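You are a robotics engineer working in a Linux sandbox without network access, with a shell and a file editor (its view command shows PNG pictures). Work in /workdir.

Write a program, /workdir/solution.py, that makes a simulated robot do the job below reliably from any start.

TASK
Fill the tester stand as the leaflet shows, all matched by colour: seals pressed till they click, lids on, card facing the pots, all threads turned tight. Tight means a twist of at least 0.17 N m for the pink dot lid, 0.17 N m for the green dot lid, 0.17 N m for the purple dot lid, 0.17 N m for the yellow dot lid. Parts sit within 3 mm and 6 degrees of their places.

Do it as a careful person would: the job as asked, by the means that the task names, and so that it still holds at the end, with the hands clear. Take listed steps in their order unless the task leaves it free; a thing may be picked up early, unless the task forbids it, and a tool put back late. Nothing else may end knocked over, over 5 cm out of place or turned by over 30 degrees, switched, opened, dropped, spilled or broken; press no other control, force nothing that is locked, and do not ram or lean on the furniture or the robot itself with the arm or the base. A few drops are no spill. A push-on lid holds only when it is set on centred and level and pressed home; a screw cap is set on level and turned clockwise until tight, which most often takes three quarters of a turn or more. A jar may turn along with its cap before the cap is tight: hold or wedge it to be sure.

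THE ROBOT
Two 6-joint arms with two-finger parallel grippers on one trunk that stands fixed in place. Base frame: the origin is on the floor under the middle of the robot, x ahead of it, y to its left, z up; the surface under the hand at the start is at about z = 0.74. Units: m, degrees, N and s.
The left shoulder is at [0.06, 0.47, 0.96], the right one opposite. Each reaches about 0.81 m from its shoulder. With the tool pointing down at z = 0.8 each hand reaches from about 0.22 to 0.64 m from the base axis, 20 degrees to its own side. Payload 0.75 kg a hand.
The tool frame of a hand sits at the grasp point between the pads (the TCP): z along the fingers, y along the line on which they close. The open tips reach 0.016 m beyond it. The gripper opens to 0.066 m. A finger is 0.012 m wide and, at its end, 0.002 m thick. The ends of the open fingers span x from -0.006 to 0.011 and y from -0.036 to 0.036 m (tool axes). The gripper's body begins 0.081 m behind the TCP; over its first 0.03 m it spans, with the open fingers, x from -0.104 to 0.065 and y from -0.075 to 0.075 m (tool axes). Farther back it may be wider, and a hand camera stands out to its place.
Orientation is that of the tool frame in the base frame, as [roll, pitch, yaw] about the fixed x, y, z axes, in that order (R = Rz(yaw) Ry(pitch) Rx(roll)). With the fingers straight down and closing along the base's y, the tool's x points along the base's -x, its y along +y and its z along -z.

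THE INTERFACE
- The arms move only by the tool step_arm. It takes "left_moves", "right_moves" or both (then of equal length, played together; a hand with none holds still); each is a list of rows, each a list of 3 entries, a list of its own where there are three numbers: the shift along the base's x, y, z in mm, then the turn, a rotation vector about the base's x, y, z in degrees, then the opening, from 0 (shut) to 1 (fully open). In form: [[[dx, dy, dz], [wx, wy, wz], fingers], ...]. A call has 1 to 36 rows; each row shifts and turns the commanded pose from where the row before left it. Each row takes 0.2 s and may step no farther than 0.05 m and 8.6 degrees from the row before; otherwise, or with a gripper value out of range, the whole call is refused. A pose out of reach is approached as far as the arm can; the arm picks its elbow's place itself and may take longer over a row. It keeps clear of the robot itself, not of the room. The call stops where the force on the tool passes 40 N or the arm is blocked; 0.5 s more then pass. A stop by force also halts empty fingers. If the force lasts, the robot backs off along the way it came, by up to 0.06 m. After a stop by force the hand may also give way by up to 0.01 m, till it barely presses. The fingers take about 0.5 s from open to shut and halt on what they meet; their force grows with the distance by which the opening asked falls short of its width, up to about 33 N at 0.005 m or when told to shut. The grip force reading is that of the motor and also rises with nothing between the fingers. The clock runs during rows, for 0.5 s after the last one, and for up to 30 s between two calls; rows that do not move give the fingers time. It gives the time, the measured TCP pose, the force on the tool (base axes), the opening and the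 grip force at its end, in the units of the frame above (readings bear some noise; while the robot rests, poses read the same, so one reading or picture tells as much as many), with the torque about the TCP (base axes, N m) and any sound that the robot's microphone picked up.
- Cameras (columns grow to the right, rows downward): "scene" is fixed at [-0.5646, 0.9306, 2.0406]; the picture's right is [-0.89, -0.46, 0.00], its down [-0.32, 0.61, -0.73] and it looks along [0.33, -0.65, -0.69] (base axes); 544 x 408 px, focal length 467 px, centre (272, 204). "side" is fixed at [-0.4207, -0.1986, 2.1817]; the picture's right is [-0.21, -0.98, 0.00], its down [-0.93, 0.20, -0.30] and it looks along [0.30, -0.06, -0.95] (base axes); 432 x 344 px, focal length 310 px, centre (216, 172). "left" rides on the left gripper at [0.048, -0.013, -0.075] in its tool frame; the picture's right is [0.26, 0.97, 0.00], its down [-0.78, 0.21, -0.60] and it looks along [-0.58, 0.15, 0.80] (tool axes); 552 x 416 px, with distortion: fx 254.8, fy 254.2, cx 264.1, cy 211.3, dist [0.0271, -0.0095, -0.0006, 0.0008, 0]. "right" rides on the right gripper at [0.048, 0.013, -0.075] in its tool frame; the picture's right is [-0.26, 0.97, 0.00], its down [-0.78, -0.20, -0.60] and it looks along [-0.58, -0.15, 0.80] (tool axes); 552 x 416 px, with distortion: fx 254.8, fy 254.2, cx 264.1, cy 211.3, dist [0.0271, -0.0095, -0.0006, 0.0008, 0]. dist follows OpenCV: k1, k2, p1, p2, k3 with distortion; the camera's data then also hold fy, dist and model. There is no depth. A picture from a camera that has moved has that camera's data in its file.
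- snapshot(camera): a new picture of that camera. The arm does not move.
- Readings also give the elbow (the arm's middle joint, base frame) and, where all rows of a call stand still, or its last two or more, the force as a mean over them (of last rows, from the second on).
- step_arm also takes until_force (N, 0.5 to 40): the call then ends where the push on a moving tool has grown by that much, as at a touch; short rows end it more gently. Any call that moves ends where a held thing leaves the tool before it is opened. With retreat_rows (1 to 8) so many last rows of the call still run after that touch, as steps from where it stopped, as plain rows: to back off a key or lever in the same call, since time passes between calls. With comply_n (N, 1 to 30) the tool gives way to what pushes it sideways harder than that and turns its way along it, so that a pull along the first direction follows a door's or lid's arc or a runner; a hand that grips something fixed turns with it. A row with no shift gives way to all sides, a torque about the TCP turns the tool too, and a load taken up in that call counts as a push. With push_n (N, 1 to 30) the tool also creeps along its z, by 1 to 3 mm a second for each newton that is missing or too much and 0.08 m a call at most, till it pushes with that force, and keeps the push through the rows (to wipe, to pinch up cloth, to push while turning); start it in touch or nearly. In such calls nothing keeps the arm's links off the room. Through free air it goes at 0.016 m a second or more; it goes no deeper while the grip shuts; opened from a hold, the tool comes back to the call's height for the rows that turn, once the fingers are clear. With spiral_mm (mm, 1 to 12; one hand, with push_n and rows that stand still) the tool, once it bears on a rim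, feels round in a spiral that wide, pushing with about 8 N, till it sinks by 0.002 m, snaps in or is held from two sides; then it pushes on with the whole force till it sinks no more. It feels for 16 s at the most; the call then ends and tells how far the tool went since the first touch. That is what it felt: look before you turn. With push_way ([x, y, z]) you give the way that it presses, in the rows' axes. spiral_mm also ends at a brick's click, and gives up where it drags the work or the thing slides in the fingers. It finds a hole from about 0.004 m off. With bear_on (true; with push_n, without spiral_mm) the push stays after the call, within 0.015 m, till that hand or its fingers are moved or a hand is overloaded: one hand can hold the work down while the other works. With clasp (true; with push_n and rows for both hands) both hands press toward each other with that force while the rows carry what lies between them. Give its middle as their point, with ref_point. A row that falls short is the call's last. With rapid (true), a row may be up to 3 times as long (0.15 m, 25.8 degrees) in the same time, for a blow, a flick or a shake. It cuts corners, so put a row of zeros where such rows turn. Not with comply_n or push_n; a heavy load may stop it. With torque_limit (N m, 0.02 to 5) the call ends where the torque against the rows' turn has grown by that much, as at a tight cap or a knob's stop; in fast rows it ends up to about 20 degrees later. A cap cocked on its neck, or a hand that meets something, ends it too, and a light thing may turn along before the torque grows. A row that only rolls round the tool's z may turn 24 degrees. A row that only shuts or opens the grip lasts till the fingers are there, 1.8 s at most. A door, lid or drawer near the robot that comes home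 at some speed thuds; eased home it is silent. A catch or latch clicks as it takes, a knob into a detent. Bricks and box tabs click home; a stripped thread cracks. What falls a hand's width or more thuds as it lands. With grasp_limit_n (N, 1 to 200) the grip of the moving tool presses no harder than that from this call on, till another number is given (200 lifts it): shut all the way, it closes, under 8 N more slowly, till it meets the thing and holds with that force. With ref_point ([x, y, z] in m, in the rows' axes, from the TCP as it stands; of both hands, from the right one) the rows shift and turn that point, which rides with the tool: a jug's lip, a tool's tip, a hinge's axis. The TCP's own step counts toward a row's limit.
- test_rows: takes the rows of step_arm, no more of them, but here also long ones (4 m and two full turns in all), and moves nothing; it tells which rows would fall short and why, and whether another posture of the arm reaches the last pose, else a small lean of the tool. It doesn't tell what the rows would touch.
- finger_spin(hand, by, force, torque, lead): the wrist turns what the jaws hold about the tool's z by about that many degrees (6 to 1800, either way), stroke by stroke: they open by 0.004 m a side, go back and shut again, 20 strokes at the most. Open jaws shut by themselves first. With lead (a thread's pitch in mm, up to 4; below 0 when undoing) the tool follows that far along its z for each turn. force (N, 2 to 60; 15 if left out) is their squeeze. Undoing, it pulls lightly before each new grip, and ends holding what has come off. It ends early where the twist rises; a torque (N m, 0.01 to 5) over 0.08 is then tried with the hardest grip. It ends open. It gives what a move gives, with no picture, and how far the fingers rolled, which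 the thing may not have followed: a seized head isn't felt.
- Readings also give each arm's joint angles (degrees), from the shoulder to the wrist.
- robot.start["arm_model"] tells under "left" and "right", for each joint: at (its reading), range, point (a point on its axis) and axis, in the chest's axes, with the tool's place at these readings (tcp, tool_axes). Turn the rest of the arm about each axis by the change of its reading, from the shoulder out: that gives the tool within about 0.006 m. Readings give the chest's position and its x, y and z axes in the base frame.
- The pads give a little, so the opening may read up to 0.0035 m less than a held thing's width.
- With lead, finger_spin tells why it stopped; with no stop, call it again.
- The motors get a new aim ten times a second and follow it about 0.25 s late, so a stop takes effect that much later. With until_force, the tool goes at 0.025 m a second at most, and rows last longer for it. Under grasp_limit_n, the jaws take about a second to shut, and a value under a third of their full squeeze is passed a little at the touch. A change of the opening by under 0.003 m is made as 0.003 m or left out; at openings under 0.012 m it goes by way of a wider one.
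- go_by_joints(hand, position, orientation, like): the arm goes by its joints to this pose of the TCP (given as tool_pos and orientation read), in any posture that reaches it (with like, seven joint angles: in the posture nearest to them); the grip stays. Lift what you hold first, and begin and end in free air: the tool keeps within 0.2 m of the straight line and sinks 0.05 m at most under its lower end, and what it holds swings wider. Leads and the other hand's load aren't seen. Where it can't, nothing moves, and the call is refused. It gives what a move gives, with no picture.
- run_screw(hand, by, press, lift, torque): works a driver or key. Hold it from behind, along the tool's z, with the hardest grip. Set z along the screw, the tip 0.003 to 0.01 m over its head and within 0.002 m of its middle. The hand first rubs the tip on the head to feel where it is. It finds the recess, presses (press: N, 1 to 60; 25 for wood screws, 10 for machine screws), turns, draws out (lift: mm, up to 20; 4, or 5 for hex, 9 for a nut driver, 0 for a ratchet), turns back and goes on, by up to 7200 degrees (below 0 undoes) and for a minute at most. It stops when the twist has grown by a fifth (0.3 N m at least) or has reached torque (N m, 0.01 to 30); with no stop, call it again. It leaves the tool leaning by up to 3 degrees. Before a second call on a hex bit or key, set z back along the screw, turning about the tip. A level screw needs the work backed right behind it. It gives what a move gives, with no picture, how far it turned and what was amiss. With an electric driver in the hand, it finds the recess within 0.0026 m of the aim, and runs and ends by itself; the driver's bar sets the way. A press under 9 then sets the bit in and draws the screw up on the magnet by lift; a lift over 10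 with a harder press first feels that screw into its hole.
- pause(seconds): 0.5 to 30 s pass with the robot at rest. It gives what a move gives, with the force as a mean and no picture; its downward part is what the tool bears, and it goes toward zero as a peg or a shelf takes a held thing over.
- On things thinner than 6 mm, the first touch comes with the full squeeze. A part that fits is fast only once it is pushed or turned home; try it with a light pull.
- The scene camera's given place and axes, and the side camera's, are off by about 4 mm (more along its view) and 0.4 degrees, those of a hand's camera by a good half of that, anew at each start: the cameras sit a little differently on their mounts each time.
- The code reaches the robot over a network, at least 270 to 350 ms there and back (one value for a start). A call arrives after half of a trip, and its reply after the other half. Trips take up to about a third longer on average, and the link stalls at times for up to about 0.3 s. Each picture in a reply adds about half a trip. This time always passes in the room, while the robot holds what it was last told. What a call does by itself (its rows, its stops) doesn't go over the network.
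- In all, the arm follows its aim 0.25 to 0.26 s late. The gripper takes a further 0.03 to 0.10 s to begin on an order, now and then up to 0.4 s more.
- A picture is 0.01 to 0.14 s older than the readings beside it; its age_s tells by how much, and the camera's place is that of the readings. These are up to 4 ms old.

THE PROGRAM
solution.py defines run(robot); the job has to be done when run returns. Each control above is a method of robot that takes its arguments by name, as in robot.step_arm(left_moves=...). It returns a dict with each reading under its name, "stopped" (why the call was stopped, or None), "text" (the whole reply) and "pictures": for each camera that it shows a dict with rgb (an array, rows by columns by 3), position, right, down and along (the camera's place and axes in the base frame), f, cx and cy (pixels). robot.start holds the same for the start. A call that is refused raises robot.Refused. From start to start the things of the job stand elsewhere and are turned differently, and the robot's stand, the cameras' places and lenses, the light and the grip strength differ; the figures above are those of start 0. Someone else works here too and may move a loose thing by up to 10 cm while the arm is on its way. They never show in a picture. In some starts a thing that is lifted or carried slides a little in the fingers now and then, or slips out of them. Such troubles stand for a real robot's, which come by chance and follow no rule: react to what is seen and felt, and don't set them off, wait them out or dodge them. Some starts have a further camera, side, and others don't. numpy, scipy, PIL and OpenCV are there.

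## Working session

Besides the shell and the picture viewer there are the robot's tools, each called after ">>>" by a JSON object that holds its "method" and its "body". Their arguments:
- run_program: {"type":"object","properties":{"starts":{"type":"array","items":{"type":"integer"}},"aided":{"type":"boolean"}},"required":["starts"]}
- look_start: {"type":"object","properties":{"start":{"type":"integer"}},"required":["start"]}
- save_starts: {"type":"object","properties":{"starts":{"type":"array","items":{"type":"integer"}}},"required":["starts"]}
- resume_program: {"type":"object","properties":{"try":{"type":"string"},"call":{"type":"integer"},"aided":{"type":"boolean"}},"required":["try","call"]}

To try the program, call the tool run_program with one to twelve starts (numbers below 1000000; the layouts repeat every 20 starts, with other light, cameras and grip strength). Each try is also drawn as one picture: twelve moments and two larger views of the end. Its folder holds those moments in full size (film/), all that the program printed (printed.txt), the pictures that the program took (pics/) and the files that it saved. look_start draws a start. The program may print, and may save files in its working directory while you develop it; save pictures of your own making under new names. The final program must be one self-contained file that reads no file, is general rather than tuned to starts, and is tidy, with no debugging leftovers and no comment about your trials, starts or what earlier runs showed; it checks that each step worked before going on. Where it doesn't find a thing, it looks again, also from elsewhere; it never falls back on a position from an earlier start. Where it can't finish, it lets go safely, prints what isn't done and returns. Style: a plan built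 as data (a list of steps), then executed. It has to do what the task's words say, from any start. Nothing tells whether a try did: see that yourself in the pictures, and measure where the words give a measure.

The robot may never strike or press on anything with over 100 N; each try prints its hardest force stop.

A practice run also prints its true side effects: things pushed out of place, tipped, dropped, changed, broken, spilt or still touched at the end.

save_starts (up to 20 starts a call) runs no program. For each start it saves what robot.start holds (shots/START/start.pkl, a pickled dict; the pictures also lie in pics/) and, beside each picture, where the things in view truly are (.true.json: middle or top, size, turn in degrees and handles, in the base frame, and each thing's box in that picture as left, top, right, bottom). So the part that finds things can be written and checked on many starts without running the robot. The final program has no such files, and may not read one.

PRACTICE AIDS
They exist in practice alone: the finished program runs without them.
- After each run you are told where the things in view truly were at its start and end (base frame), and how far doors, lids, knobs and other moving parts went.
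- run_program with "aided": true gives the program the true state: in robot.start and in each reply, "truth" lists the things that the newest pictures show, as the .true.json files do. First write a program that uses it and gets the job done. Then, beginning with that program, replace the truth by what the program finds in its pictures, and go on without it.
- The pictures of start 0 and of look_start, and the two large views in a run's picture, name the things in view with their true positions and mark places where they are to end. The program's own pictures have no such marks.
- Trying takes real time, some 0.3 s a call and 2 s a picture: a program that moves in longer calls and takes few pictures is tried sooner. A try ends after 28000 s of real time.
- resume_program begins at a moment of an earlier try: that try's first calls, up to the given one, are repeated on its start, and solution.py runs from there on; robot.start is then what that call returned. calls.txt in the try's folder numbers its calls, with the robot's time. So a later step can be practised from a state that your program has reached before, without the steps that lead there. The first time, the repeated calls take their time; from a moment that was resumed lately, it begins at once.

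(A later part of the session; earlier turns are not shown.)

```bash
cd /workdir; cat w/lib.py; cat w/fing3.py; cat w/devfit.py; cat w/truth.py; cat w/mont.py
```

```text
import numpy as np, cv2, time, pickle
from scipy.spatial.transform import Rotation as Rot
from scipy.optimize import least_squares
np.set_printoptions(precision=4, suppress=True, linewidth=200)
DOWN = np.diag([-1.0, 1.0, -1.0])
def rvm(v): return Rot.from_rotvec(v, degrees=True).as_matrix()
def rz(a): return rvm([0,0,a])
def ry(a): return rvm([0,a,0])
def rx(a): return rvm([a,0,0])
def rpy(v): return Rot.from_euler('xyz', v, degrees=True).as_matrix()
def rv(R): return Rot.from_matrix(R).as_rotvec(degrees=True)
SH={'left':np.array([.06,.47,.96]),'right':np.array([.06,-.47,.96])}
L1=np.hypot(.3,.06); A1=np.degrees(np.arctan2(.06,.3)); L2=.3; L3=.2
def fk(h,q,frames=False):
    R0=rz(q[0]); R1=R0@ry(q[1]); e=SH[h]+R1@[.06,0,.3]; R2=R1@ry(q[2]); w=e+R2@[0,0,L2]
    R3=R2@rz(q[3]); R4=R3@ry(q[4]); R5=R4@rz(q[5]); p=w+R5@[0,0,L3]
    if frames: return p,R5,[(SH[h],R0[:,2]),(SH[h],R0[:,1]),(e,R1[:,1]),(e,R2[:,2]),(w,R3[:,1]),(w,R4[:,2])]
    return p,R5
def ik(h,p,R):
    w=p-L3*R[:,2]-SH[h]; az=np.degrees(np.arctan2(w[1],w[0])); r=np.hypot(w[0],w[1]); d=np.linalg.norm(w)
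    if d>L1+L2: return None
    a=np.degrees(np.arctan2(r,w[2])); b=np.degrees(np.arccos((L1*L1+d*d-L2*L2)/(2*L1*d))); c=np.degrees(np.arccos((L2*L2+d*d-L1*L1)/(2*L2*d)))
    q1=a-b-A1; q2=a+c-q1
    M=(rz(az)@ry(q1+q2)).T@R
    q4=np.degrees(np.arccos(np.clip(M[2,2],-1,1))); q3=np.degrees(np.arctan2(M[1,2],M[0,2])); q5=np.degrees(np.arctan2(M[2,1],-M[2,0]))
    return np.array([az,q1,q2,q3,q4,q5])
def jac(h,q):
    p,R,F=fk(h,q,True)
    return np.array([np.r_[np.cross(a,p-o),a] for o,a in F]).T
def camR(p):
    U,_,V=np.linalg.svd(np.array([p['right'],p['down'],p['along']]).T); return U@V
def proj(p, X, R=None, t=None):
    R=camR(p) if R is None else R; t=p['position'] if t is None else t
    c=(np.asarray(X)-t)@R
    x=c[...,0]/c[...,2]; y=c[...,1]/c[...,2]
    if 'dist' in p:
        k1,k2,p1,p2,k3=p['dist']; r2=np.minimum(x*x+y*y,3); k=1+r2*(k1+r2*(k2+r2*k3))
        x,y=x*k+2*p1*x*y+p2*(r2+2*x*x), y*k+p1*(r2+2*y*y)+2*p2*x*y
    return np.stack([p['f']*x+p['cx'],p.get('fy',p['f'])*y+p['cy']],-1), c[...,2]
def nominal(h):
    s=-1 if h=='left' else 1
    r=np.array([-s*.2561,.9666,0]); a=np.array([-.5769,-s*.1528,.8024]); r/=np.linalg.norm(r); a-=r*(a@r); a/=np.linalg.norm(a)
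    return np.array([r,np.cross(a,r),a]).T, np.array([.04775,s*.0125,-.0748])
PLAY=np.array([.3,.72,.48,.1,.15,.35])
STIFF=np.array([43,265,227,10,37,10.4])*np.pi/180
class Bot:
    def __init__(s, robot):
        s.r=robot; s.last=dict(robot.start); s.log=[]
        s.arms={h:Arm(s,h) for h in SH}
    def take(s, rep, tag=''):
        s.last.update(rep); s.log.append((tag,{h:fk(h,a.aim) for h,a in s.arms.items()},rep)); return rep
    def snap(s,c,tag=''): return s.take(s.r.snapshot(camera=c),tag)['pictures'][c]
    def save(s): pickle.dump(s.log, open('log.pkl','wb'))
    def T(s,n):
        for t in s.last.get('truth',[]): s.__dict__.setdefault('tr',{})[t['name']]=t
        return s.tr[n]
    def ts(s,*ns): return ' '.join('%s %s y%d t%d %s|'%(n.split()[-1],s.T(n)['centre'],s.T(n)['yaw'],s.T(n)['tilt'],{k:v for k,v in s.T(n).items() if k not in ('name','centre','size','yaw','tilt','foot_top_z','box')} or '') for n in ns)
class Arm:
    def __init__(s,b,h):
        s.b=b; s.h=h; s.aim=s.q(); s.sag=np.zeros(6); s.dir=np.zeros(6); s.g=1.0; s.load=np.zeros(6)
    def pose(s): return np.array(s.b.last[s.h+'_tool_pos']), rpy(s.b.last[s.h+'_orientation'])
    def q(s): return ik(s.h,*s.pose())
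    def force(s): return np.array(s.b.last.get(s.h+'_wrist_force'))
    def send(s,aims,gs=None,still=0,**kw):
        rows=[]; p,R=fk(s.h,s.aim); gs=gs or [s.g]*len(aims)
        for a,g in zip(list(aims)+[aims[-1]]*still,gs+[gs[-1]]*still):
            p1,R1=fk(s.h,a); rows.append([((p1-p)*1000).tolist(),rv(R1@R.T).tolist(),g]); p,R=p1,R1
        s.aim=aims[-1].copy(); s.g=gs[-1]
        r=s.b.take(s.b.r.step_arm(**{s.h+'_moves':rows},**kw))
        if r['stopped'] or 'short by' in r['text']:
            print('  !!',r['stopped'],[l for l in r['text'].split('\n') if 'short by' in l]); s.aim=s.q(); s.load*=0
        for l in r['text'].split('\n'):
            if not l.startswith(('left','right','time_s','chest')): print('  >>',l)
        return r
    def go(s,p=None,R=None,g=None,step=.04,learn=True,F=None,dq=8,**kw):
        p0,R0=s.pose(); p=p0 if p is None else np.array(p,float); R=R0 if R is None else R
        if g is not None: s.g=g
        w=rv(R@R0.T); n=int(max(1,np.ceil(np.linalg.norm(p-p0)/step),np.ceil(np.linalg.norm(w)/(dq-1)))); q0=qp=s.q(); aims=[]
        s.dir=np.clip((s.aim-q0-s.sag-s.load)/PLAY,-1,1); l0=s.load.copy()
        for k in range(1,n+1):
            q=ik(s.h,p0+(p-p0)*k/n,rvm(w*k/n)@R0); d=q-qp
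            if F is not None: s.load=l0+(jac(s.h,q).T@np.r_[F,0,0,0][:6]/STIFF-l0)*k/n
            mv=np.abs(d)>.03; s.dir=np.where(mv,np.sign(d),s.dir); qp=np.where(mv,q,qp)
            aims.append(q+s.sag+PLAY*s.dir+s.load)
        r=s.send(aims,**kw)
        if learn and not r['stopped']:
            q1=s.q(); mv=np.abs(q1-q0)>.25; s.sag=np.where(mv,s.aim-q1-PLAY*s.dir-s.load,s.sag)
        return r
    def fine(s,p,R,n=4,tol=.0004):
        for i in range(n):
            e=np.linalg.norm(s.pose()[0]-p)
            if e<tol and np.linalg.norm(rv(R@s.pose()[1].T))<.3: break
            s.go(p,R,step=.02,still=1)
            print('   fine',((s.pose()[0]-p)*1000).round(1),rv(s.pose()[1]@R.T).round(1),s.sag.round(2))
    def grip(s,g,still=4,**kw):
        s.g=g; r=s.send([s.aim],still=still,**kw); return r[s.h+'_gripper_width'],r[s.h+'_finger_force']
from fit import *
from scipy.optimize import least_squares
def nominal(h):
    s=-1 if h=='left' else 1
    r=np.array([-s*.2561,.9666,0]); a=np.array([-.5774,-s*.153,.802]); r/=np.linalg.norm(r); a-=r*(a@r); a/=np.linalg.norm(a)
    return np.array([r,np.cross(a,r),a]).T, np.array([.048,s*.013,-.075])
items=[]; mounts={'left':[],'right':[]}
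for s in range(20):
    d=pickle.load(open(f'/workdir/shots/{s}/start.pkl','rb'))
    for h in ('left','right'):
        p=d['pictures'][h]; items.append(((s,h),p,d[h+'_gripper_width']))
        R=rpy(d[h+'_orientation']); mounts[h].append(np.r_[(p['position']-d[h+'_tool_pos'])@R*1000,(R.T@camR(p)).T.ravel()])
        if 0: print(s,p['rgb'].shape,p['f'],p['cx'],p['cy'],p['dist'],mounts[h][-1][:3])
for h in []: print(np.mean(mounts[h],0),np.std(mounts[h],0))
for h,p,r,_ in views('005_start3')[:10]:
    if r[h+'_gripper_width']>.03: items.append(((3,h),p,r[h+'_gripper_width']))
keys=sorted(set(i[0] for i in items))
F=np.array([.006,-.006,.016,.0015,.45,.45,-.1,0.0])
def fmodel(F,w):
    x1,x0,zt,th,rxs,rys,bxs,gap,bys=F; P=[];T=[]
    for s in (-1,1):
        y=s*(w/2+gap)
        for a,b,n in (([x1,y+s*th,zt],[x1+rxs*.022,y+s*(th+rys*.022),zt-.022],14),([x1-.0015,y,zt],[x0+.0015,y,zt],8),([x0,y,zt-.002*0],[x0+bxs*.04,y+s*bys*.04,zt-.04],16)):
            p,t=seg(a,b,n); P.append(p);T.append(t)
    return np.vstack(P),np.vstack(T)
X={k:np.zeros(6) for k in keys}; zero=np.zeros((416,552),np.uint8)
IM=[np.log(prep(p)+15)*100 for k,p,w in items]
# coarse: tip corners by hand for the first guess of the slopes
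p=items[6][1]; R,t=nominal('left')
def res(F,x,k,p,w,obs):
    ok,uv,n=obs; P,T=fmodel(F,w); return ((proj(p,P[ok],*apply(*nominal(k[1]),x))[0]-uv[ok])*n[ok]).sum(1)

F,X=pickle.load(open('fing.pkl','rb')); F=np.r_[F[:6],-.2,0,.05] if len(F)==8 else F
for it in range(10):
    obs=[];Js=[];es=[]
    for (k,p,w),im in zip(items,IM):
        P,T=fmodel(F,w); ok,uv,n,b=search(p,im,zero,P,T,*apply(*nominal(k[1]),X[k]),5 if it<5 else 2); o=(ok&(b>15),uv,n); obs.append(o)
        e=res(F,X[k],k,p,w,o); J=np.zeros((len(e),9+6*len(keys))); i=9+6*keys.index(k)
        for j in range(9): J[:,j]=(res(F+np.eye(9)[j]*1e-6,X[k],k,p,w,o)-e)/1e-6
        for j in range(6): J[:,i+j]=(res(F,X[k]+np.eye(6)[j]*1e-6,k,p,w,o)-e)/1e-6
        Js.append(J);es.append(e)
    J=np.vstack(Js);e=np.concatenate(es); x0=np.r_[F*0,np.concatenate([X[k] for k in keys])]; pw=np.r_[np.ones(9)*1e-3,np.tile((.5/np.array([.002,.002,.002,.004,.004,.004]))**2,len(keys))]
    x=np.zeros(len(x0))
    for k in range(8):
        w=1/(1+((e+J@x)/.4)**2); x=-np.linalg.solve(J.T@(J*w[:,None])+np.diag(pw),J.T@(w*e)+pw*x0)
    F=F+x[:9]; X={k:X[k]+x[9+6*i:15+6*i] for i,k in enumerate(keys)}; print(F.round(5).tolist(),np.median(np.abs(e)))
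A=np.array([X[k] for k in keys]); A=A*np.r_[[1000]*3,[57.3]*3]
for k,a in list(zip(keys,A))[:8]: print(k,a.round(2))
print(A[::2].mean(0),A[1::2].mean(0),A.std(0))
E=np.full((len(items),76),np.nan)
for i,((k,p,w),o) in enumerate(zip(items,obs)): E[i,o[0]]=res(F,X[k],k,p,w,o)
np.set_printoptions(precision=1)
print(np.nanmedian(E[0:40:2],0).reshape(2,-1)); print(np.nanmedian(E[1:40:2],0).reshape(2,-1)); print(E[42].reshape(2,-1))
pickle.dump((F,X),open('fing.pkl','wb'))
ims=[]
for i in (40,42,43,45):
    k,p,w=items[i]; im=cv2.resize(p['rgb'][:,:,::-1],None,fx=3,fy=3,interpolation=cv2.INTER_CUBIC); draw(im,p,[fmodel(F,w)[0]],3,*apply(*nominal(k[1]),X[k]),(0,255,0)); ims.append(im[330:780,400:1200])
cv2.imwrite('a.png',np.vstack([np.hstack(ims[:2]),np.hstack(ims[2:])]))
G=dict(top=.018,wy=-.0075,wr=.025,wd=.007,pitch=.074,ty=-.045,tw=.018,th=.006,pr=.021,pi=.01875,ph=.042,pb=.0233,sr=.021,sz=.0065,dr=.0169)
def seg(a,b,n):
    a=np.array(a,float);b=np.array(b,float); t=(np.arange(n)+.5)/n
    return a+t[:,None]*(b-a), np.tile((b-a)/np.linalg.norm(b-a),(n,1))
def ring(c,r,n=40):
    a=np.arange(n)*2*np.pi/n; d=np.stack([np.cos(a),np.sin(a),0*a],1)
    return np.array(c)+r*d, np.stack([-d[:,1],d[:,0],0*a],1)
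def tmodel(T,cam):
    out=[]
    def add(PT,R=np.eye(3),o=0,vis=None):
        P=PT[0]@R.T+o; Tn=PT[1]@R.T; f=((P-cam)*np.cross(Tn,[0,0,1])).sum(1)/np.linalg.norm(P-cam,axis=1)
        k=np.ones(len(P),bool) if vis is None else vis(f); out.append((P[k],Tn[k]))
    for n,t in T.items():
        c=np.array(t['centre'],float); z0,z1=t['foot_top_z']
        if n.endswith('pot'):
            add(ring([c[0],c[1],z1],G['pr']),vis=lambda f:f>.15); add(ring([c[0],c[1],z1],G['pi']),vis=lambda f:f<-.1)
        if 'seal' in n: add(ring([c[0],c[1],z0+G['sz']],G['sr']))
        if 'dot' in n: add(ring([c[0],c[1],z1],G['dr']))
        if 'stand' in n:
            R=rz(t['yaw']); o=np.array([c[0],c[1],.74]); z=G['top']
            for k in np.array([-1.5,-.5,.5,1.5])*G['pitch']:
                add(ring([k,G['wy'],z],G['wr']),R,o,lambda f:f>.3)
                x0,x1,y0,y1=k-G['tw'],k+G['tw'],G['ty']-G['th'],G['ty']+G['th']
                for a,b,m in (((x0,y0),(x1,y0),10),((x1,y0),(x1,y1),4),((x1,y1),(x0,y1),10),((x0,y1),(x0,y0),4)): add(seg([*a,z],[*b,z],m),R,o)
    return np.vstack([o[0] for o in out]),np.vstack([o[1] for o in out])
def search(p,im,mask,P,Tn,R,t,W):
    uv,z=proj(p,P,R,t); uv2,_=proj(p,P+Tn*1e-4,R,t); d=uv2-uv; d/=np.linalg.norm(d,axis=1,keepdims=True)+1e-12
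    n=np.stack([d[:,1],-d[:,0]],1); s=np.arange(-W-1,W+1.01,.5)
    ok=(z>.03)&(z<.45)&(uv[:,0]>W+2)&(uv[:,0]<549-W)&(uv[:,1]>W+2)&(uv[:,1]<413-W)
    uv=np.where(ok[:,None],uv,100); n=np.where(ok[:,None],n,0)
    Q=(uv[:,None]+s[None,:,None]*n[:,None]).astype(np.float32)
    pr=cv2.remap(im,Q[...,0],Q[...,1],cv2.INTER_LINEAR); ok&=~cv2.remap(mask,Q[...,0],Q[...,1],cv2.INTER_NEAREST).any(1)
    g=np.linalg.norm(pr[:,2:]-pr[:,:-2],axis=2); s=s[1:-1]
    pk=(g[:,1:-1]>=g[:,2:])&(g[:,1:-1]>g[:,:-2])
    k=((g[:,1:-1]*pk)*np.exp(-.5*(s[1:-1]/W)**2)).argmax(1)+1; i=np.arange(len(k))
    a,b,c=g[i,k-1],g[i,k],g[i,k+1]; off=s[k]+.25*(a-c)/np.minimum(a-2*b+c,-1e-6)
    ok&=pk[i,k-1]&(b>5)
    return ok,uv+np.clip(off,-W,W)[:,None]*n,n,b
def apply(R,t,x): return Rot.from_rotvec(x[3:]).as_matrix()@R, t+x[:3]
def fmask(p,mount,w):
    m=np.zeros((416,552),np.uint8)
    for s in (-1,1):
        y=s*w/2
        P=np.array([[.0095,y-s*.001,.016],[-.001,y-s*.001,.016],[.0095,y+s*.004,.016],[.022,y+s*.025,-.04],[-.022,y+s*.004,-.04],[-.022,y+s*.03,-.04],[.02,y,-.035]])
        cv2.fillConvexPoly(m,cv2.convexHull(proj(p,P,*mount)[0].astype(np.int32)),1)
    return m
def truefit(p,T,mask,R0,t0,tries=10):
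    im=cv2.GaussianBlur(p['rgb'].astype(np.float32),(0,0),.7); rng=np.random.default_rng(0); best=None; P,Tn=tmodel(T,t0)
    for k in range(tries):
        R,t=apply(R0,t0,np.r_[rng.normal(0,.003,3),rng.normal(0,.02,3)]*(k>0))
        for W in (12,9,6,4,3,2):
            ok,uv,n,b=search(p,im,mask,P,Tn,R,t,W)
            def f(x):
                R1,t1=apply(R,t,x); return np.r_[((proj(p,P[ok],R1,t1)[0]-uv[ok])*n[ok]).sum(1),(t1-t0)/.01,rv(R1@R0.T)/3]
            s=least_squares(f,np.zeros(6),loss='cauchy',f_scale=max(.5,W/4),max_nfev=5); R,t=apply(R,t,s.x)
        sc=(np.exp(-s.fun[:-6]**2)*np.minimum(b[ok],25)).sum()
        if best is None or sc>best[2]: best=(R,t,sc)
    return best
import json, glob, pickle, numpy as np
def truth(s):
    T={}
    for f in glob.glob(f'/workdir/shots/{s}/pics/*.true.json'):
        for t in json.load(open(f))['things']: T[t['name']]=t
    return T
import sys, cv2, numpy as np, os
def mont(files, out, cols=3, scale=1.0, rot=False):
    ims=[]
    for f in files:
        im=cv2.imread(f) if isinstance(f,str) else f
        if rot: im=im[::-1,::-1].copy()
        im=cv2.resize(im,(int(552*scale),int(416*scale)),interpolation=cv2.INTER_CUBIC if scale>1 else cv2.INTER_AREA)
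        if isinstance(f,str): cv2.putText(im,os.path.basename(f)[:-4],(5,18),0,0.55,(0,255,255),1)
        ims.append(im)
    while len(ims)%cols: ims.append(np.zeros_like(ims[0]))
    cv2.imwrite(out,np.vstack([np.hstack(ims[i:i+cols]) for i in range(0,len(ims),cols)]))
if __name__=='__main__':
    mont(sys.argv[4:], sys.argv[1], int(sys.argv[2]), float(sys.argv[3]))
```

```bash
cd /workdir; cat w/e10.py; cat w/vt.py; cat w/fit.py | head -40; cat w/plot.py | head -30; ls shots/0 shots/0/pics; cat shots/0/pics/000_scene.true.json | head -c 2500
```

```text
def run(robot):
    b=Spy(robot); a=Arm(b,'right')
    Ep=np.array([-.0005,.0034,0]); ER=turn([1.6,-.4,-5.6])
    def st(t): print(t,'z %.4f'%a.p[2],'q6 %.0f'%a.q[5],'F',a.force.round(0),a.torque[2],'rel',wrap(b.tr['yellow dot lid']['yaw']-b.tr['yellow pot']['yaw']),b.tr['yellow pot']['yaw'],b.c('yellow pot')[:2])
    def decay():
        o=[]
        for t in (.5,1): a.read(b.pause(seconds=t)); o.append(a.torque[2].item())
        print('   decay',o)
    b.snapshot(camera='right')
    R=ER.T@rz(195)@DOWN; c=b.c('yellow pot')+[.002,0,0]-Ep
    a.start_at(at_height(c,.87),a.R); a.move(at_height(c,.84),R); a.move(at_height(c,.807),R,.01); a.trim(at_height(c,.807),R); a.grip(0)
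    a.play([a.q]*2,push=[0,0,-8]); a.play([a.q+[0,0,0,0,0,10*k] for k in (1,2,3,4)]); st('pre')
    for F,n in ((8,3),(13,2),(17,2)):
        a.play([a.q]*2,push=[0,0,-F])
        for i in range(n): a.play([a.q+[0,0,0,0,0,4*k] for k in (1,2,3)]); st(F)
        decay()
    c=b.c('yellow pot')+[.002,0,0]-Ep
    a.play([a.q]*2,push=[0,0,0],learn=False); a.grip(1); a.move(at_height(c,.835),R); a.grip(.55); a.move(at_height(c+R@[-.0035,0,0],.827),R,.005); a.trim(at_height(c+R@[-.0035,0,0],.823),R,(1,3,4,5),learn=False); st('top')
    for F,n in ((20,2),(28,3),(36,4)):
        a.play([a.q]*2,push=[0,0,-F])
        for i in range(n):
            m=a.p+a.R@[.0035,0,0]; a.play([inverse('right',m-rz(-4*k)@a.R@[.0035,0,0],rz(-4*k)@a.R) for k in (1,2,3)]); st(F)
        decay()
    a.play([a.q]*2,push=[0,0,0],learn=False); st('free'); a.move(at_height(c,.87),R); b.snapshot(camera='right')
    t=b.tr['tester stand']; g=b.c('tester stand')+rz(t['yaw'])@[.03,.045,0]-Ep; R=ER.T@rz(t['yaw']+180)@DOWN
    a.move(at_height(g,.87),R,opening=.7); a.move(at_height(g,.80),R); b.snapshot(camera='right'); a.move(at_height(g,.776),R,.008); print(a.grip(0),a.p,a.force); b.snapshot(camera='right')
    z=a.p[2]
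    for k in range(3):
        a.move(at_height(a.p+[0,-.025,0],z),a.R,.008,learn=False,still=2); print(a.p,a.force,a.torque,b.ts('tester stand'))
    for k in range(2):
        a.move(at_height(a.p,z+.006*(k+1)),a.R,.008,learn=False,still=2); print(a.p,a.force,a.torque,b.ts('tester stand'))
    a.move(at_height(a.p,z),a.R,.008,learn=False,still=2)
    a.grip(.7); a.move(at_height(a.p,.9),a.R); b.snapshot(camera='right'); b.save()
import numpy as np, cv2, pickle, sys
sys.path.insert(0,'/workdir/w')
from base import *
from truth import truth
def camR(p):
    R=np.array([p['right'],p['down'],p['along']]).T
    U,_,V=np.linalg.svd(R); return U@V
def proj(p, X, R=None, t=None):
    R=camR(p) if R is None else R; t=p['position'] if t is None else t
    c=(np.asarray(X)-t)@R
    x=c[...,0]/c[...,2]; y=c[...,1]/c[...,2]
    if 'dist' in p:
        k1,k2,p1,p2,k3=p['dist']; r2=x*x+y*y; k=1+r2*(k1+r2*(k2+r2*k3))
        x,y=x*k+2*p1*x*y+p2*(r2+2*x*x), y*k+p1*(r2+2*y*y)+2*p2*x*y
    return np.stack([p['f']*x+p['cx'],p.get('fy',p['f'])*y+p['cy']],-1), c[...,2]
def circ(c,r,n=48):
    a=np.linspace(0,2*np.pi,n+1); return np.array(c)+np.stack([r*np.cos(a),r*np.sin(a),0*a],1)
def poly(P,n=12):
    P=np.array(P,float); return np.vstack([np.linspace(P[i],P[(i+1)%len(P)],n) for i in range(len(P))])
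def rect(x0,x1,y0,y1,z): return poly([[x0,y0,z],[x1,y0,z],[x1,y1,z],[x0,y1,z]])
def views(run):
    L=pickle.load(open(f'/workdir/runs/{run}/log.pkl','rb')); out=[]; last={}
    for tag,c,r in L:
        last.update({k:v for k,v in r.items() if k!='pictures'})
        for h,p in r['pictures'].items(): out.append((h,p,dict(last),tag))
    return out
def draw(im,p,curves,S,R=None,t=None,col=(255,0,0)):
    for C in curves:
        uv,z=proj(p,C,R,t); ok=(z>0.02)&(np.abs(uv-[276,208]).max(1)<330)
        for q in uv[ok]: cv2.circle(im,tuple(((q+0.5)*S*16-8).round().astype(int).tolist()),12,col,-1,cv2.LINE_AA,4)
def scene_curves(T):
    C=[]
    for n,t in T.items():
        c=np.array(t['centre'])
        if n.endswith('pot'): C.append(circ([c[0],c[1],.786],.021))
        if 'seal' in n: C.append(circ([c[0],c[1],.75],.021)); C.append(circ([c[0],c[1],.76],.006,16))
        if 'dot' in n: C.append(circ([c[0],c[1],.768],.017))
        if 'stand' in n:
            R=rz(t['yaw']); o=np.array([c[0],c[1],.74])
            for k in (-.105,-.035,.035,.105): C.append(circ([k,-.005,.016],.026)@R.T+o)
            C.append(rect(-.15,.15,-.055,.055,.016)@R.T+o)
    return C
from vt import *
from scipy.optimize import least_squares
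from scipy.ndimage import map_coordinates
G0=dict(top=.016,wy=-.005,wr=.0255,wd=.006,pitch=.07,ty=-.043,tw=.02,th=.006,r0=.036,r1=.043,r2=.047,rt=.028,
        pr=.0225,pi=.019,ph=.042,pb=.0245,ps=.028,sr=.021,sz=.006,kr=.0065,dr=.017,lr=.023,hl=.15,hw=.055)
def seg(a,b,n):
    a=np.array(a,float);b=np.array(b,float); t=(np.arange(n)+.5)/n
    return a+t[:,None]*(b-a), np.tile((b-a)/np.linalg.norm(b-a),(n,1))
def ring(c,r,n=40):
    a=np.arange(n)*2*np.pi/n; d=np.stack([np.cos(a),np.sin(a),0*a],1)
    return np.array(c)+r*d, np.stack([-d[:,1],d[:,0],0*a],1)
def model(G,T,cam,which):
    out=[]
    def add(name,PT,R=np.eye(3),o=0,vis=None):
        P=PT[0]@R.T+o; out.append((name,P,PT[1]@R.T,np.ones(len(P),bool) if vis is None else vis(P,PT[1]@R.T)))
    far=lambda P,Tn:((P-cam)*np.cross(Tn,[0,0,1])).sum(1)/np.linalg.norm(P-cam,axis=1)>.25
    near=lambda P,Tn:((P-cam)*np.cross(Tn,[0,0,1])).sum(1)/np.linalg.norm(P-cam,axis=1)<-.25
    for n,t in T.items():
        c=np.array(t['centre'],float)
        if n.endswith('pot'):
            add('rim',ring([c[0],c[1],.744+G['ph']],G['pr']),vis=lambda P,Tn:~near(P,Tn)&far(P,Tn))
            add('rin',ring([c[0],c[1],.744+G['ph']],G['pi']),vis=near)
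            add('foot',ring([c[0],c[1],.744],G['pb']),vis=lambda P,Tn:((P-cam)*np.cross(Tn,[0,0,1])).sum(1)/np.linalg.norm(P-cam,axis=1)<-.3)
        if 'seal' in n: add('disc',ring([c[0],c[1],.744+G['sz']],G['sr']),vis=lambda P,Tn:((P-cam)*np.cross(Tn,[0,0,1])).sum(1)>-1)
        if 'dot' in n: add('dot',ring([c[0],c[1],.768],G['dr']))
        if 'stand' in n:
            R=rz(t['yaw']); o=np.array([c[0],c[1],.74]); z=G['top']; lc=(cam-o)@R
            for k in np.array([-1.5,-.5,.5,1.5])*G['pitch']:
                add('well',ring([k,G['wy'],z],G['wr']),R,o,far)
                add('wbot',ring([k,G['wy'],z-G['wd']],G['wr']),R,o,lambda P,Tn:((P-cam)*np.cross(Tn,[0,0,1])).sum(1)/np.linalg.norm(P-cam,axis=1)>.45)
                x0,x1,y0,y1=k-G['tw'],k+G['tw'],G['ty']-G['th'],G['ty']+G['th']
                for a,b,m in (((x0,y0),(x1,y0),8),((x1,y0),(x1,y1),3),((x1,y1),(x0,y1),8),((x0,y1),(x0,y0),3)): add('tag',seg([*a,z],[*b,z],m),R,o)
            hl,hw=G['hl'],G['hw']
            if lc[1]<G['r0']: add('rail0',seg([-hl,G['r0'],z],[hl,G['r0'],z],30),R,o)
            if lc[1]<hw: add('rail3',seg([-hl,hw,G['rt']],[hl,hw,G['rt']],30),R,o)
            add('front',seg([-hl,-hw,z],[hl,-hw,z],30),R,o)
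            for s in (-1,1): add('end',seg([s*hl,-hw,z],[s*hl,G['r0'],z],12),R,o)
    out=[o for o in out if o[0] in which]
    return np.concatenate([[o[0]]*len(o[1]) for o in out]),np.vstack([o[1] for o in out]),np.vstack([o[2] for o in out]),np.concatenate([o[3] for o in out])
def prep(p):
import numpy as np, cv2
COL=[(0,0,220),(0,140,255),(0,160,0),(160,200,0),(220,0,0),(200,0,200),(0,0,0),(120,120,120)]
def plot(panels,out,tags=None,W=1400,H=190):
    ims=[]
    for series in panels:
        im=np.full((H,W,3),255,np.uint8); lo=min(np.nanmin(s) for s in series); hi=max(np.nanmax(s) for s in series); n=max(len(s) for s in series)
        Y=lambda v:int(H-14-(v-lo)/(hi-lo+1e-9)*(H-22)); X=lambda i:int(50+i*(W-60)/max(n-1,1))
        for v in np.linspace(lo,hi,5): cv2.line(im,(45,Y(v)),(W,Y(v)),(225,225,225)); cv2.putText(im,'%.2f'%v,(0,Y(v)+4),0,.4,(0,0,0))
        for k,s in enumerate(series):
            cv2.polylines(im,[np.array([(X(i),Y(v)) for i,v in enumerate(s)],np.int32)],False,COL[k%8],1,cv2.LINE_AA)
        for i,t in enumerate(tags or []): cv2.putText(im,t,(X(i)-6,H-2),0,.33,(0,0,0))
        ims.append(im)
    cv2.imwrite(out,np.vstack(ims))
shots/0:
pics
start.pkl

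shots/0/pics:
000_left.json
000_left.png
000_left.true.json
000_right.json
000_right.png
000_right.true.json
000_scene.json
000_scene.png
000_scene.true.json
000_side.json
000_side.png
000_side.true.json
{"time_s": 0.0, "things": [{"name": "tester stand", "centre": [0.49, 0.049, 0.754], "size": [0.3, 0.11, 0.028], "yaw": -119.0, "tilt": 0, "foot_top_z": [0.74, 0.768], "box": [95, 196, 180, 248]}, {"name": "pink pot", "centre": [0.438, 0.367, 0.765], "size": [0.049, 0.049, 0.042], "yaw": -90.0, "tilt": 0, "foot_top_z": [0.744, 0.786], "box": [81, 274, 98, 292]}, {"name": "green pot", "centre": [0.354, 0.367, 0.765], "size": [0.049, 0.049, 0.042], "yaw": -90.0, "tilt": 0, "foot_top_z": [0.744, 0.786], "box": [100, 283, 117, 302]}, {"name": "purple pot", "centre": [0.461, 0.28, 0.765], "size": [0.049, 0.049, 0.042], "yaw": -78.0, "tilt": 0, "foot_top_z": [0.744, 0.786], "box": [94, 254, 110, 272]}, {"name": "yellow pot", "centre": [0.354, 0.283, 0.765], "size": [0.049, 0.049, 0.042], "yaw": -90.0, "tilt": 0, "foot_top_z": [0.744, 0.786], "box": [117, 266, 133, 284]}, {"name": "header card", "centre": [0.511, 0.325, 0.794], "size": [0.15, 0.002, 0.1], "yaw": -90.0, "tilt": 3, "foot_top_z": [0.744, 0.844], "box": [59, 238, 98, 286]}, {"name": "pink seal", "centre": [0.535, -0.211, 0.752], "size": [0.042, 0.042, 0.016], "yaw": 87.0, "tilt": 0, "foot_top_z": [0.744, 0.76], "box": [164, 176, 174, 183]}, {"name": "pink dot lid", "centre": [0.393, -0.288, 0.756], "size": [0.051, 0.049, 0.024], "yaw": 87.0, "tilt": 0, "foot_top_z": [0.744, 0.768], "box": [201, 172, 213, 183]}, {"name": "green seal", "centre": [0.329, -0.201, 0.752], "size": [0.042, 0.042, 0.016], "yaw": 87.0, "tilt": 0, "foot_top_z": [0.744, 0.76], "box": [203, 192, 214, 199]}, {"name": "green dot lid", "centre": [0.531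, -0.295, 0.756], "size": [0.051, 0.049, 0.024], "yaw": 87.0, "tilt": 0, "foot_top_z": [0.744, 0.768], "box": [175, 162, 187, 173]}, {"name": "purple seal", "centre": [0.467, -0.208, 0.752], "size": [0.042, 0.042, 0.016], "yaw": 87.0, "tilt": 0, "foot_top_z": [0.744, 0.76], "box": [177, 181, 187, 188]}, {"name": "purple dot lid", "centre": [0.325, -0.285, 0.756], "size": [0.051, 0.049, 0.024], "yaw": 87.0, "tilt": 0, "foot_top_z": [0.744, 0.768], "box": [214, 177, 226, 189]}, {"name": "yellow seal", "centre": [0.398, -0.205, 0.752], "size": [0.042, 0.042, 0.016], "yaw": 87.0, "tilt": 0, "foot_top_z": [0.744, 0.76], "box": [190, 186, 200, 194]}, {"name": "yellow dot lid", "centre": [0.462, -0.292, 0.756], "size": [0.051, 0.049, 0.024], "yaw": 87.0, "tilt": 0, "foot_top_z": [0.744, 0.768], "box": [188, 167, 200, 178]}, {"name": "lid tray", "centre": [0.43, -0.248, 0.745], "size": [0.18, 
```

View /workdir/start0/pics/000_scene.png

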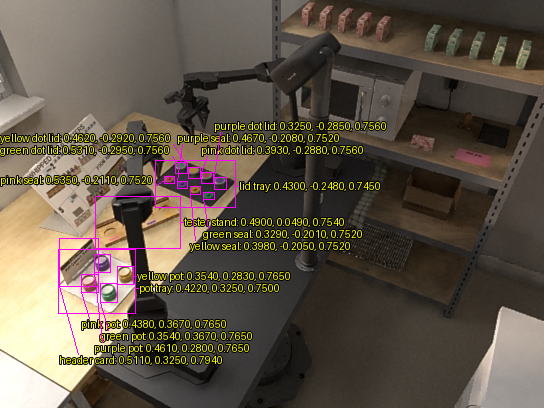

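View /workdir/start0/pics/000_left.png

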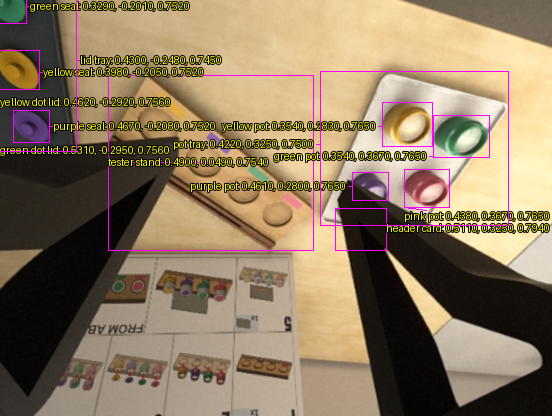

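```bash
cd /workdir; ls runs/003_start0/pics | grep png | tr '\n' ' '; echo; for r in 005_start3 006_start10 010_start10 016_start10; do echo $r; ls runs/$r/pics | grep png | tr '\n' ' '; echo; done; python w/mont.py w/a.png 4 0.72 $(ls runs/003_start0/pics/*.png | sed -n '5,20p')
```

```text
000_left.png 000_right.png 000_scene.png 000_side.png 003_left.png 006_left.png 008_left.png 010_left.png 013_left.png 015_left.png 018_left.png 020_left.png 023_left.png 025_left.png 028_left.png 030_left.png 032_left.png 035_left.png 037_left.png 039_left.png 042_left.png 044_left.png 047_left.png 049_left.png 052_right.png 054_right.png 056_right.png 059_right.png 061_right.png 064_right.png 066_right.png 068_right.png 071_right.png 074_right.png 
005_start3
000_left.png 000_right.png 000_scene.png 000_side.png 004_left.png 007_left.png 009_left.png 011_left.png 014_left.png 021_right.png 024_right.png 026_right.png 028_right.png 031_right.png 036_right.png 038_right.png 
006_start10
000_left.png 000_right.png 000_scene.png 000_side.png 002_left.png 007_left.png 018_left.png 025_left.png 045_left.png 050_right.png 056_right.png 065_right.png 068_right.png 084_right.png 
010_start10
087_right.png 101_right.png 105_right.png 108_right.png 117_right.png 
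016_start10
173_right.png 230_right.png 233_right.png 237_right.png 247_right.png 
```

View /workdir/w/a.png

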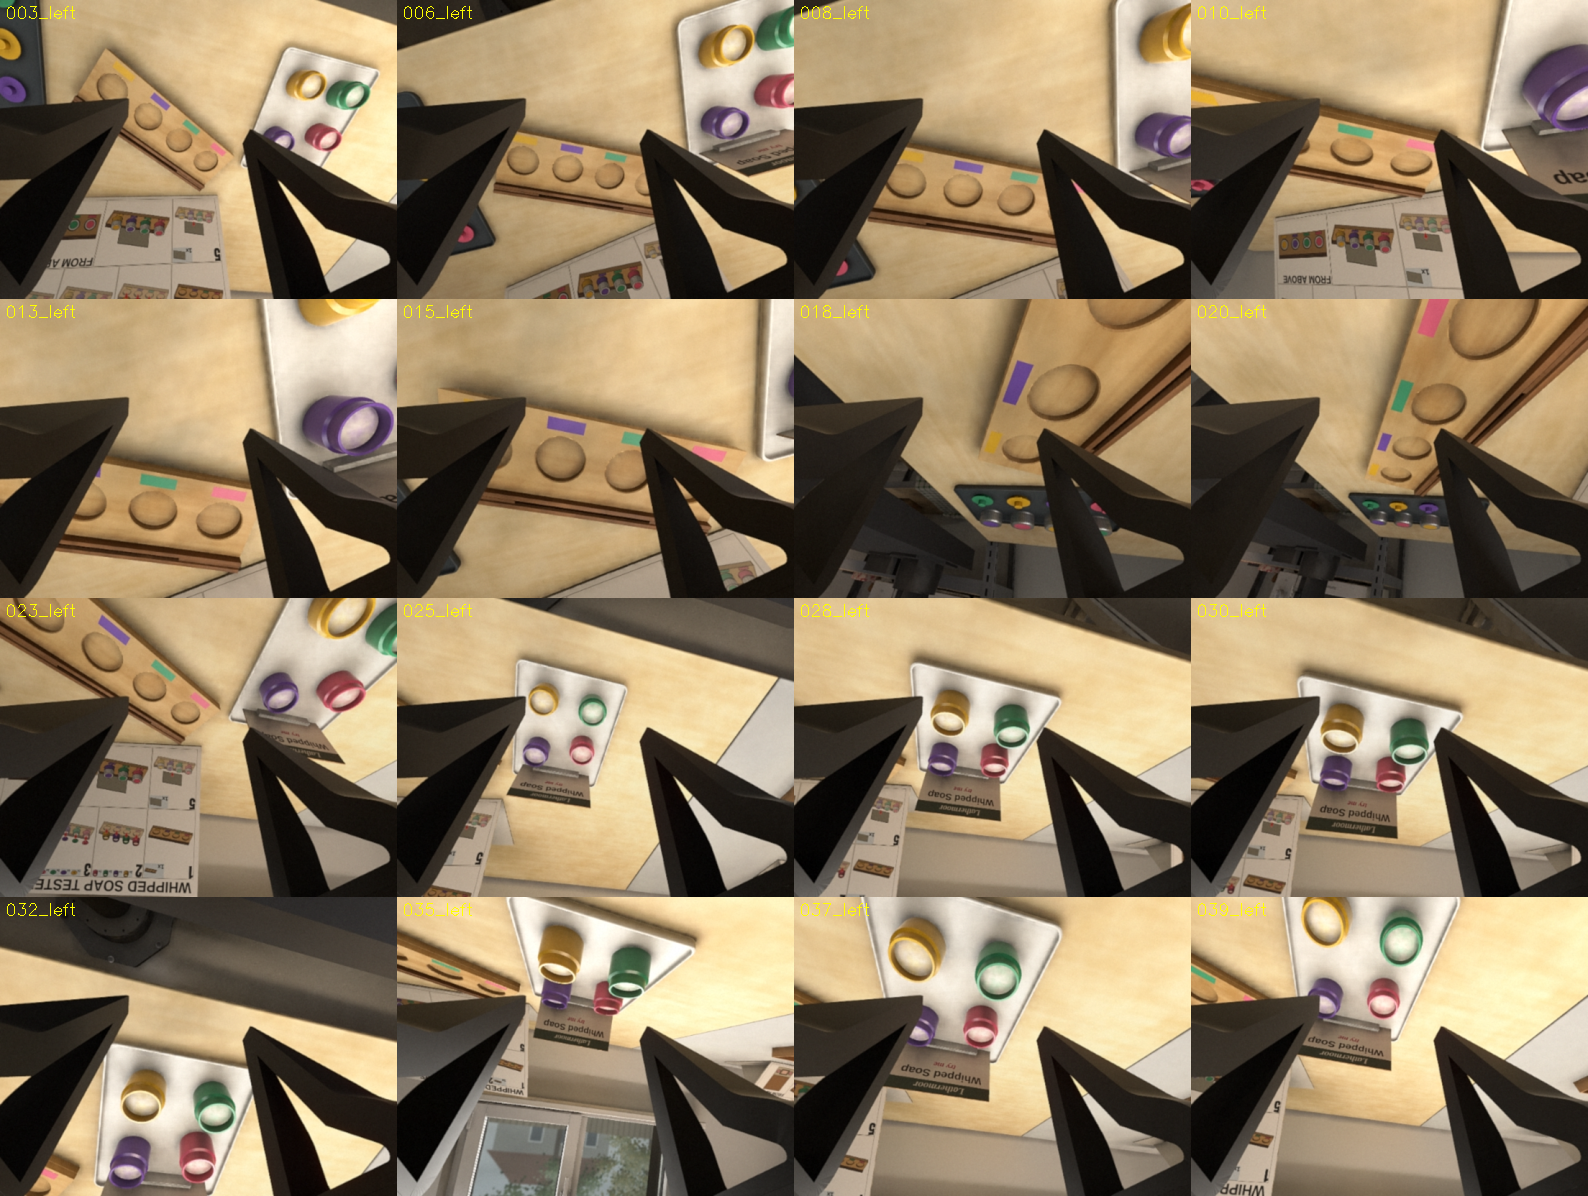

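```bash
cd /workdir; python w/mont.py w/a.png 4 0.72 runs/006_start10/pics/{002,007,018,025,045}_left.png runs/006_start10/pics/{050,056,065,068,084}_right.png runs/010_start10/pics/{101,105,117}_right.png runs/016_start10/pics/{230,233,237}_right.png
```

```text
(no output)
```

View /workdir/w/a.png

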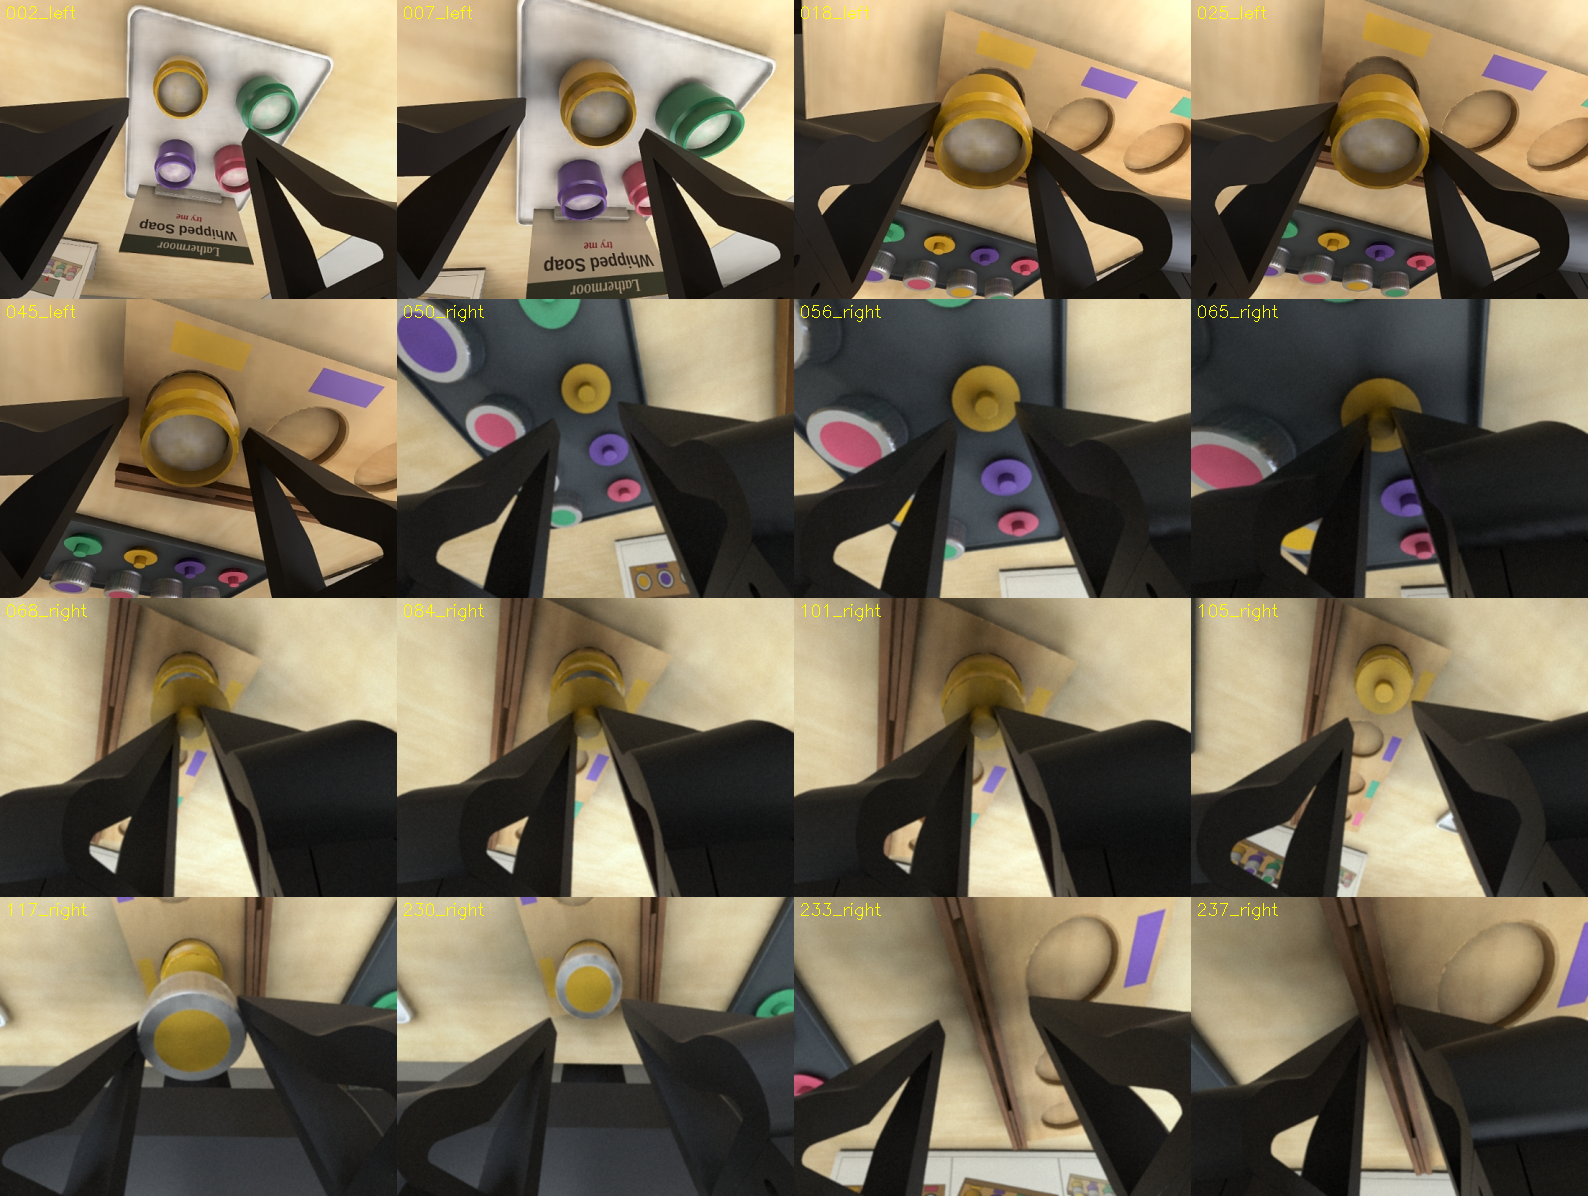

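```bash
cd /workdir/w; cat > t.py <<'E'
import pickle,numpy as np,cv2
ims=[]
for s in range(20):
    d=pickle.load(open(f'/workdir/shots/{s}/start.pkl','rb'))
    for h in ('left','right'):
        im=cv2.GaussianBlur(d['pictures'][h]['rgb'].astype(np.float32),(0,0),1.2)
        px=im.reshape(-1,3); px=px[px.max(1)>55]; L=np.log(px+10)
        a=(L[:,0]-L[:,1])/2**.5; b=(L[:,0]+L[:,1]-2*L[:,2])/6**.5
        H=np.histogram2d(-b,a,bins=190,range=[[-1.7,1.1],[-1.4,1.4]])[0]
        o=(np.clip(np.log1p(H)/4,0,1)*255).astype(np.uint8); o=cv2.cvtColor(o,cv2.COLOR_GRAY2BGR)
        cv2.line(o,(95,0),(95,190),(0,0,160)); y=int(1.7/2.8*190); cv2.line(o,(0,y),(190,y),(0,0,160))
        cv2.putText(o,f'{s}{h[0]}',(2,12),0,.4,(0,255,255)); ims.append(o)
cv2.imwrite('a.png',np.vstack([np.hstack(ims[i:i+8]) for i in range(0,40,8)]))
E
python t.py
```

```text
(no output)
```

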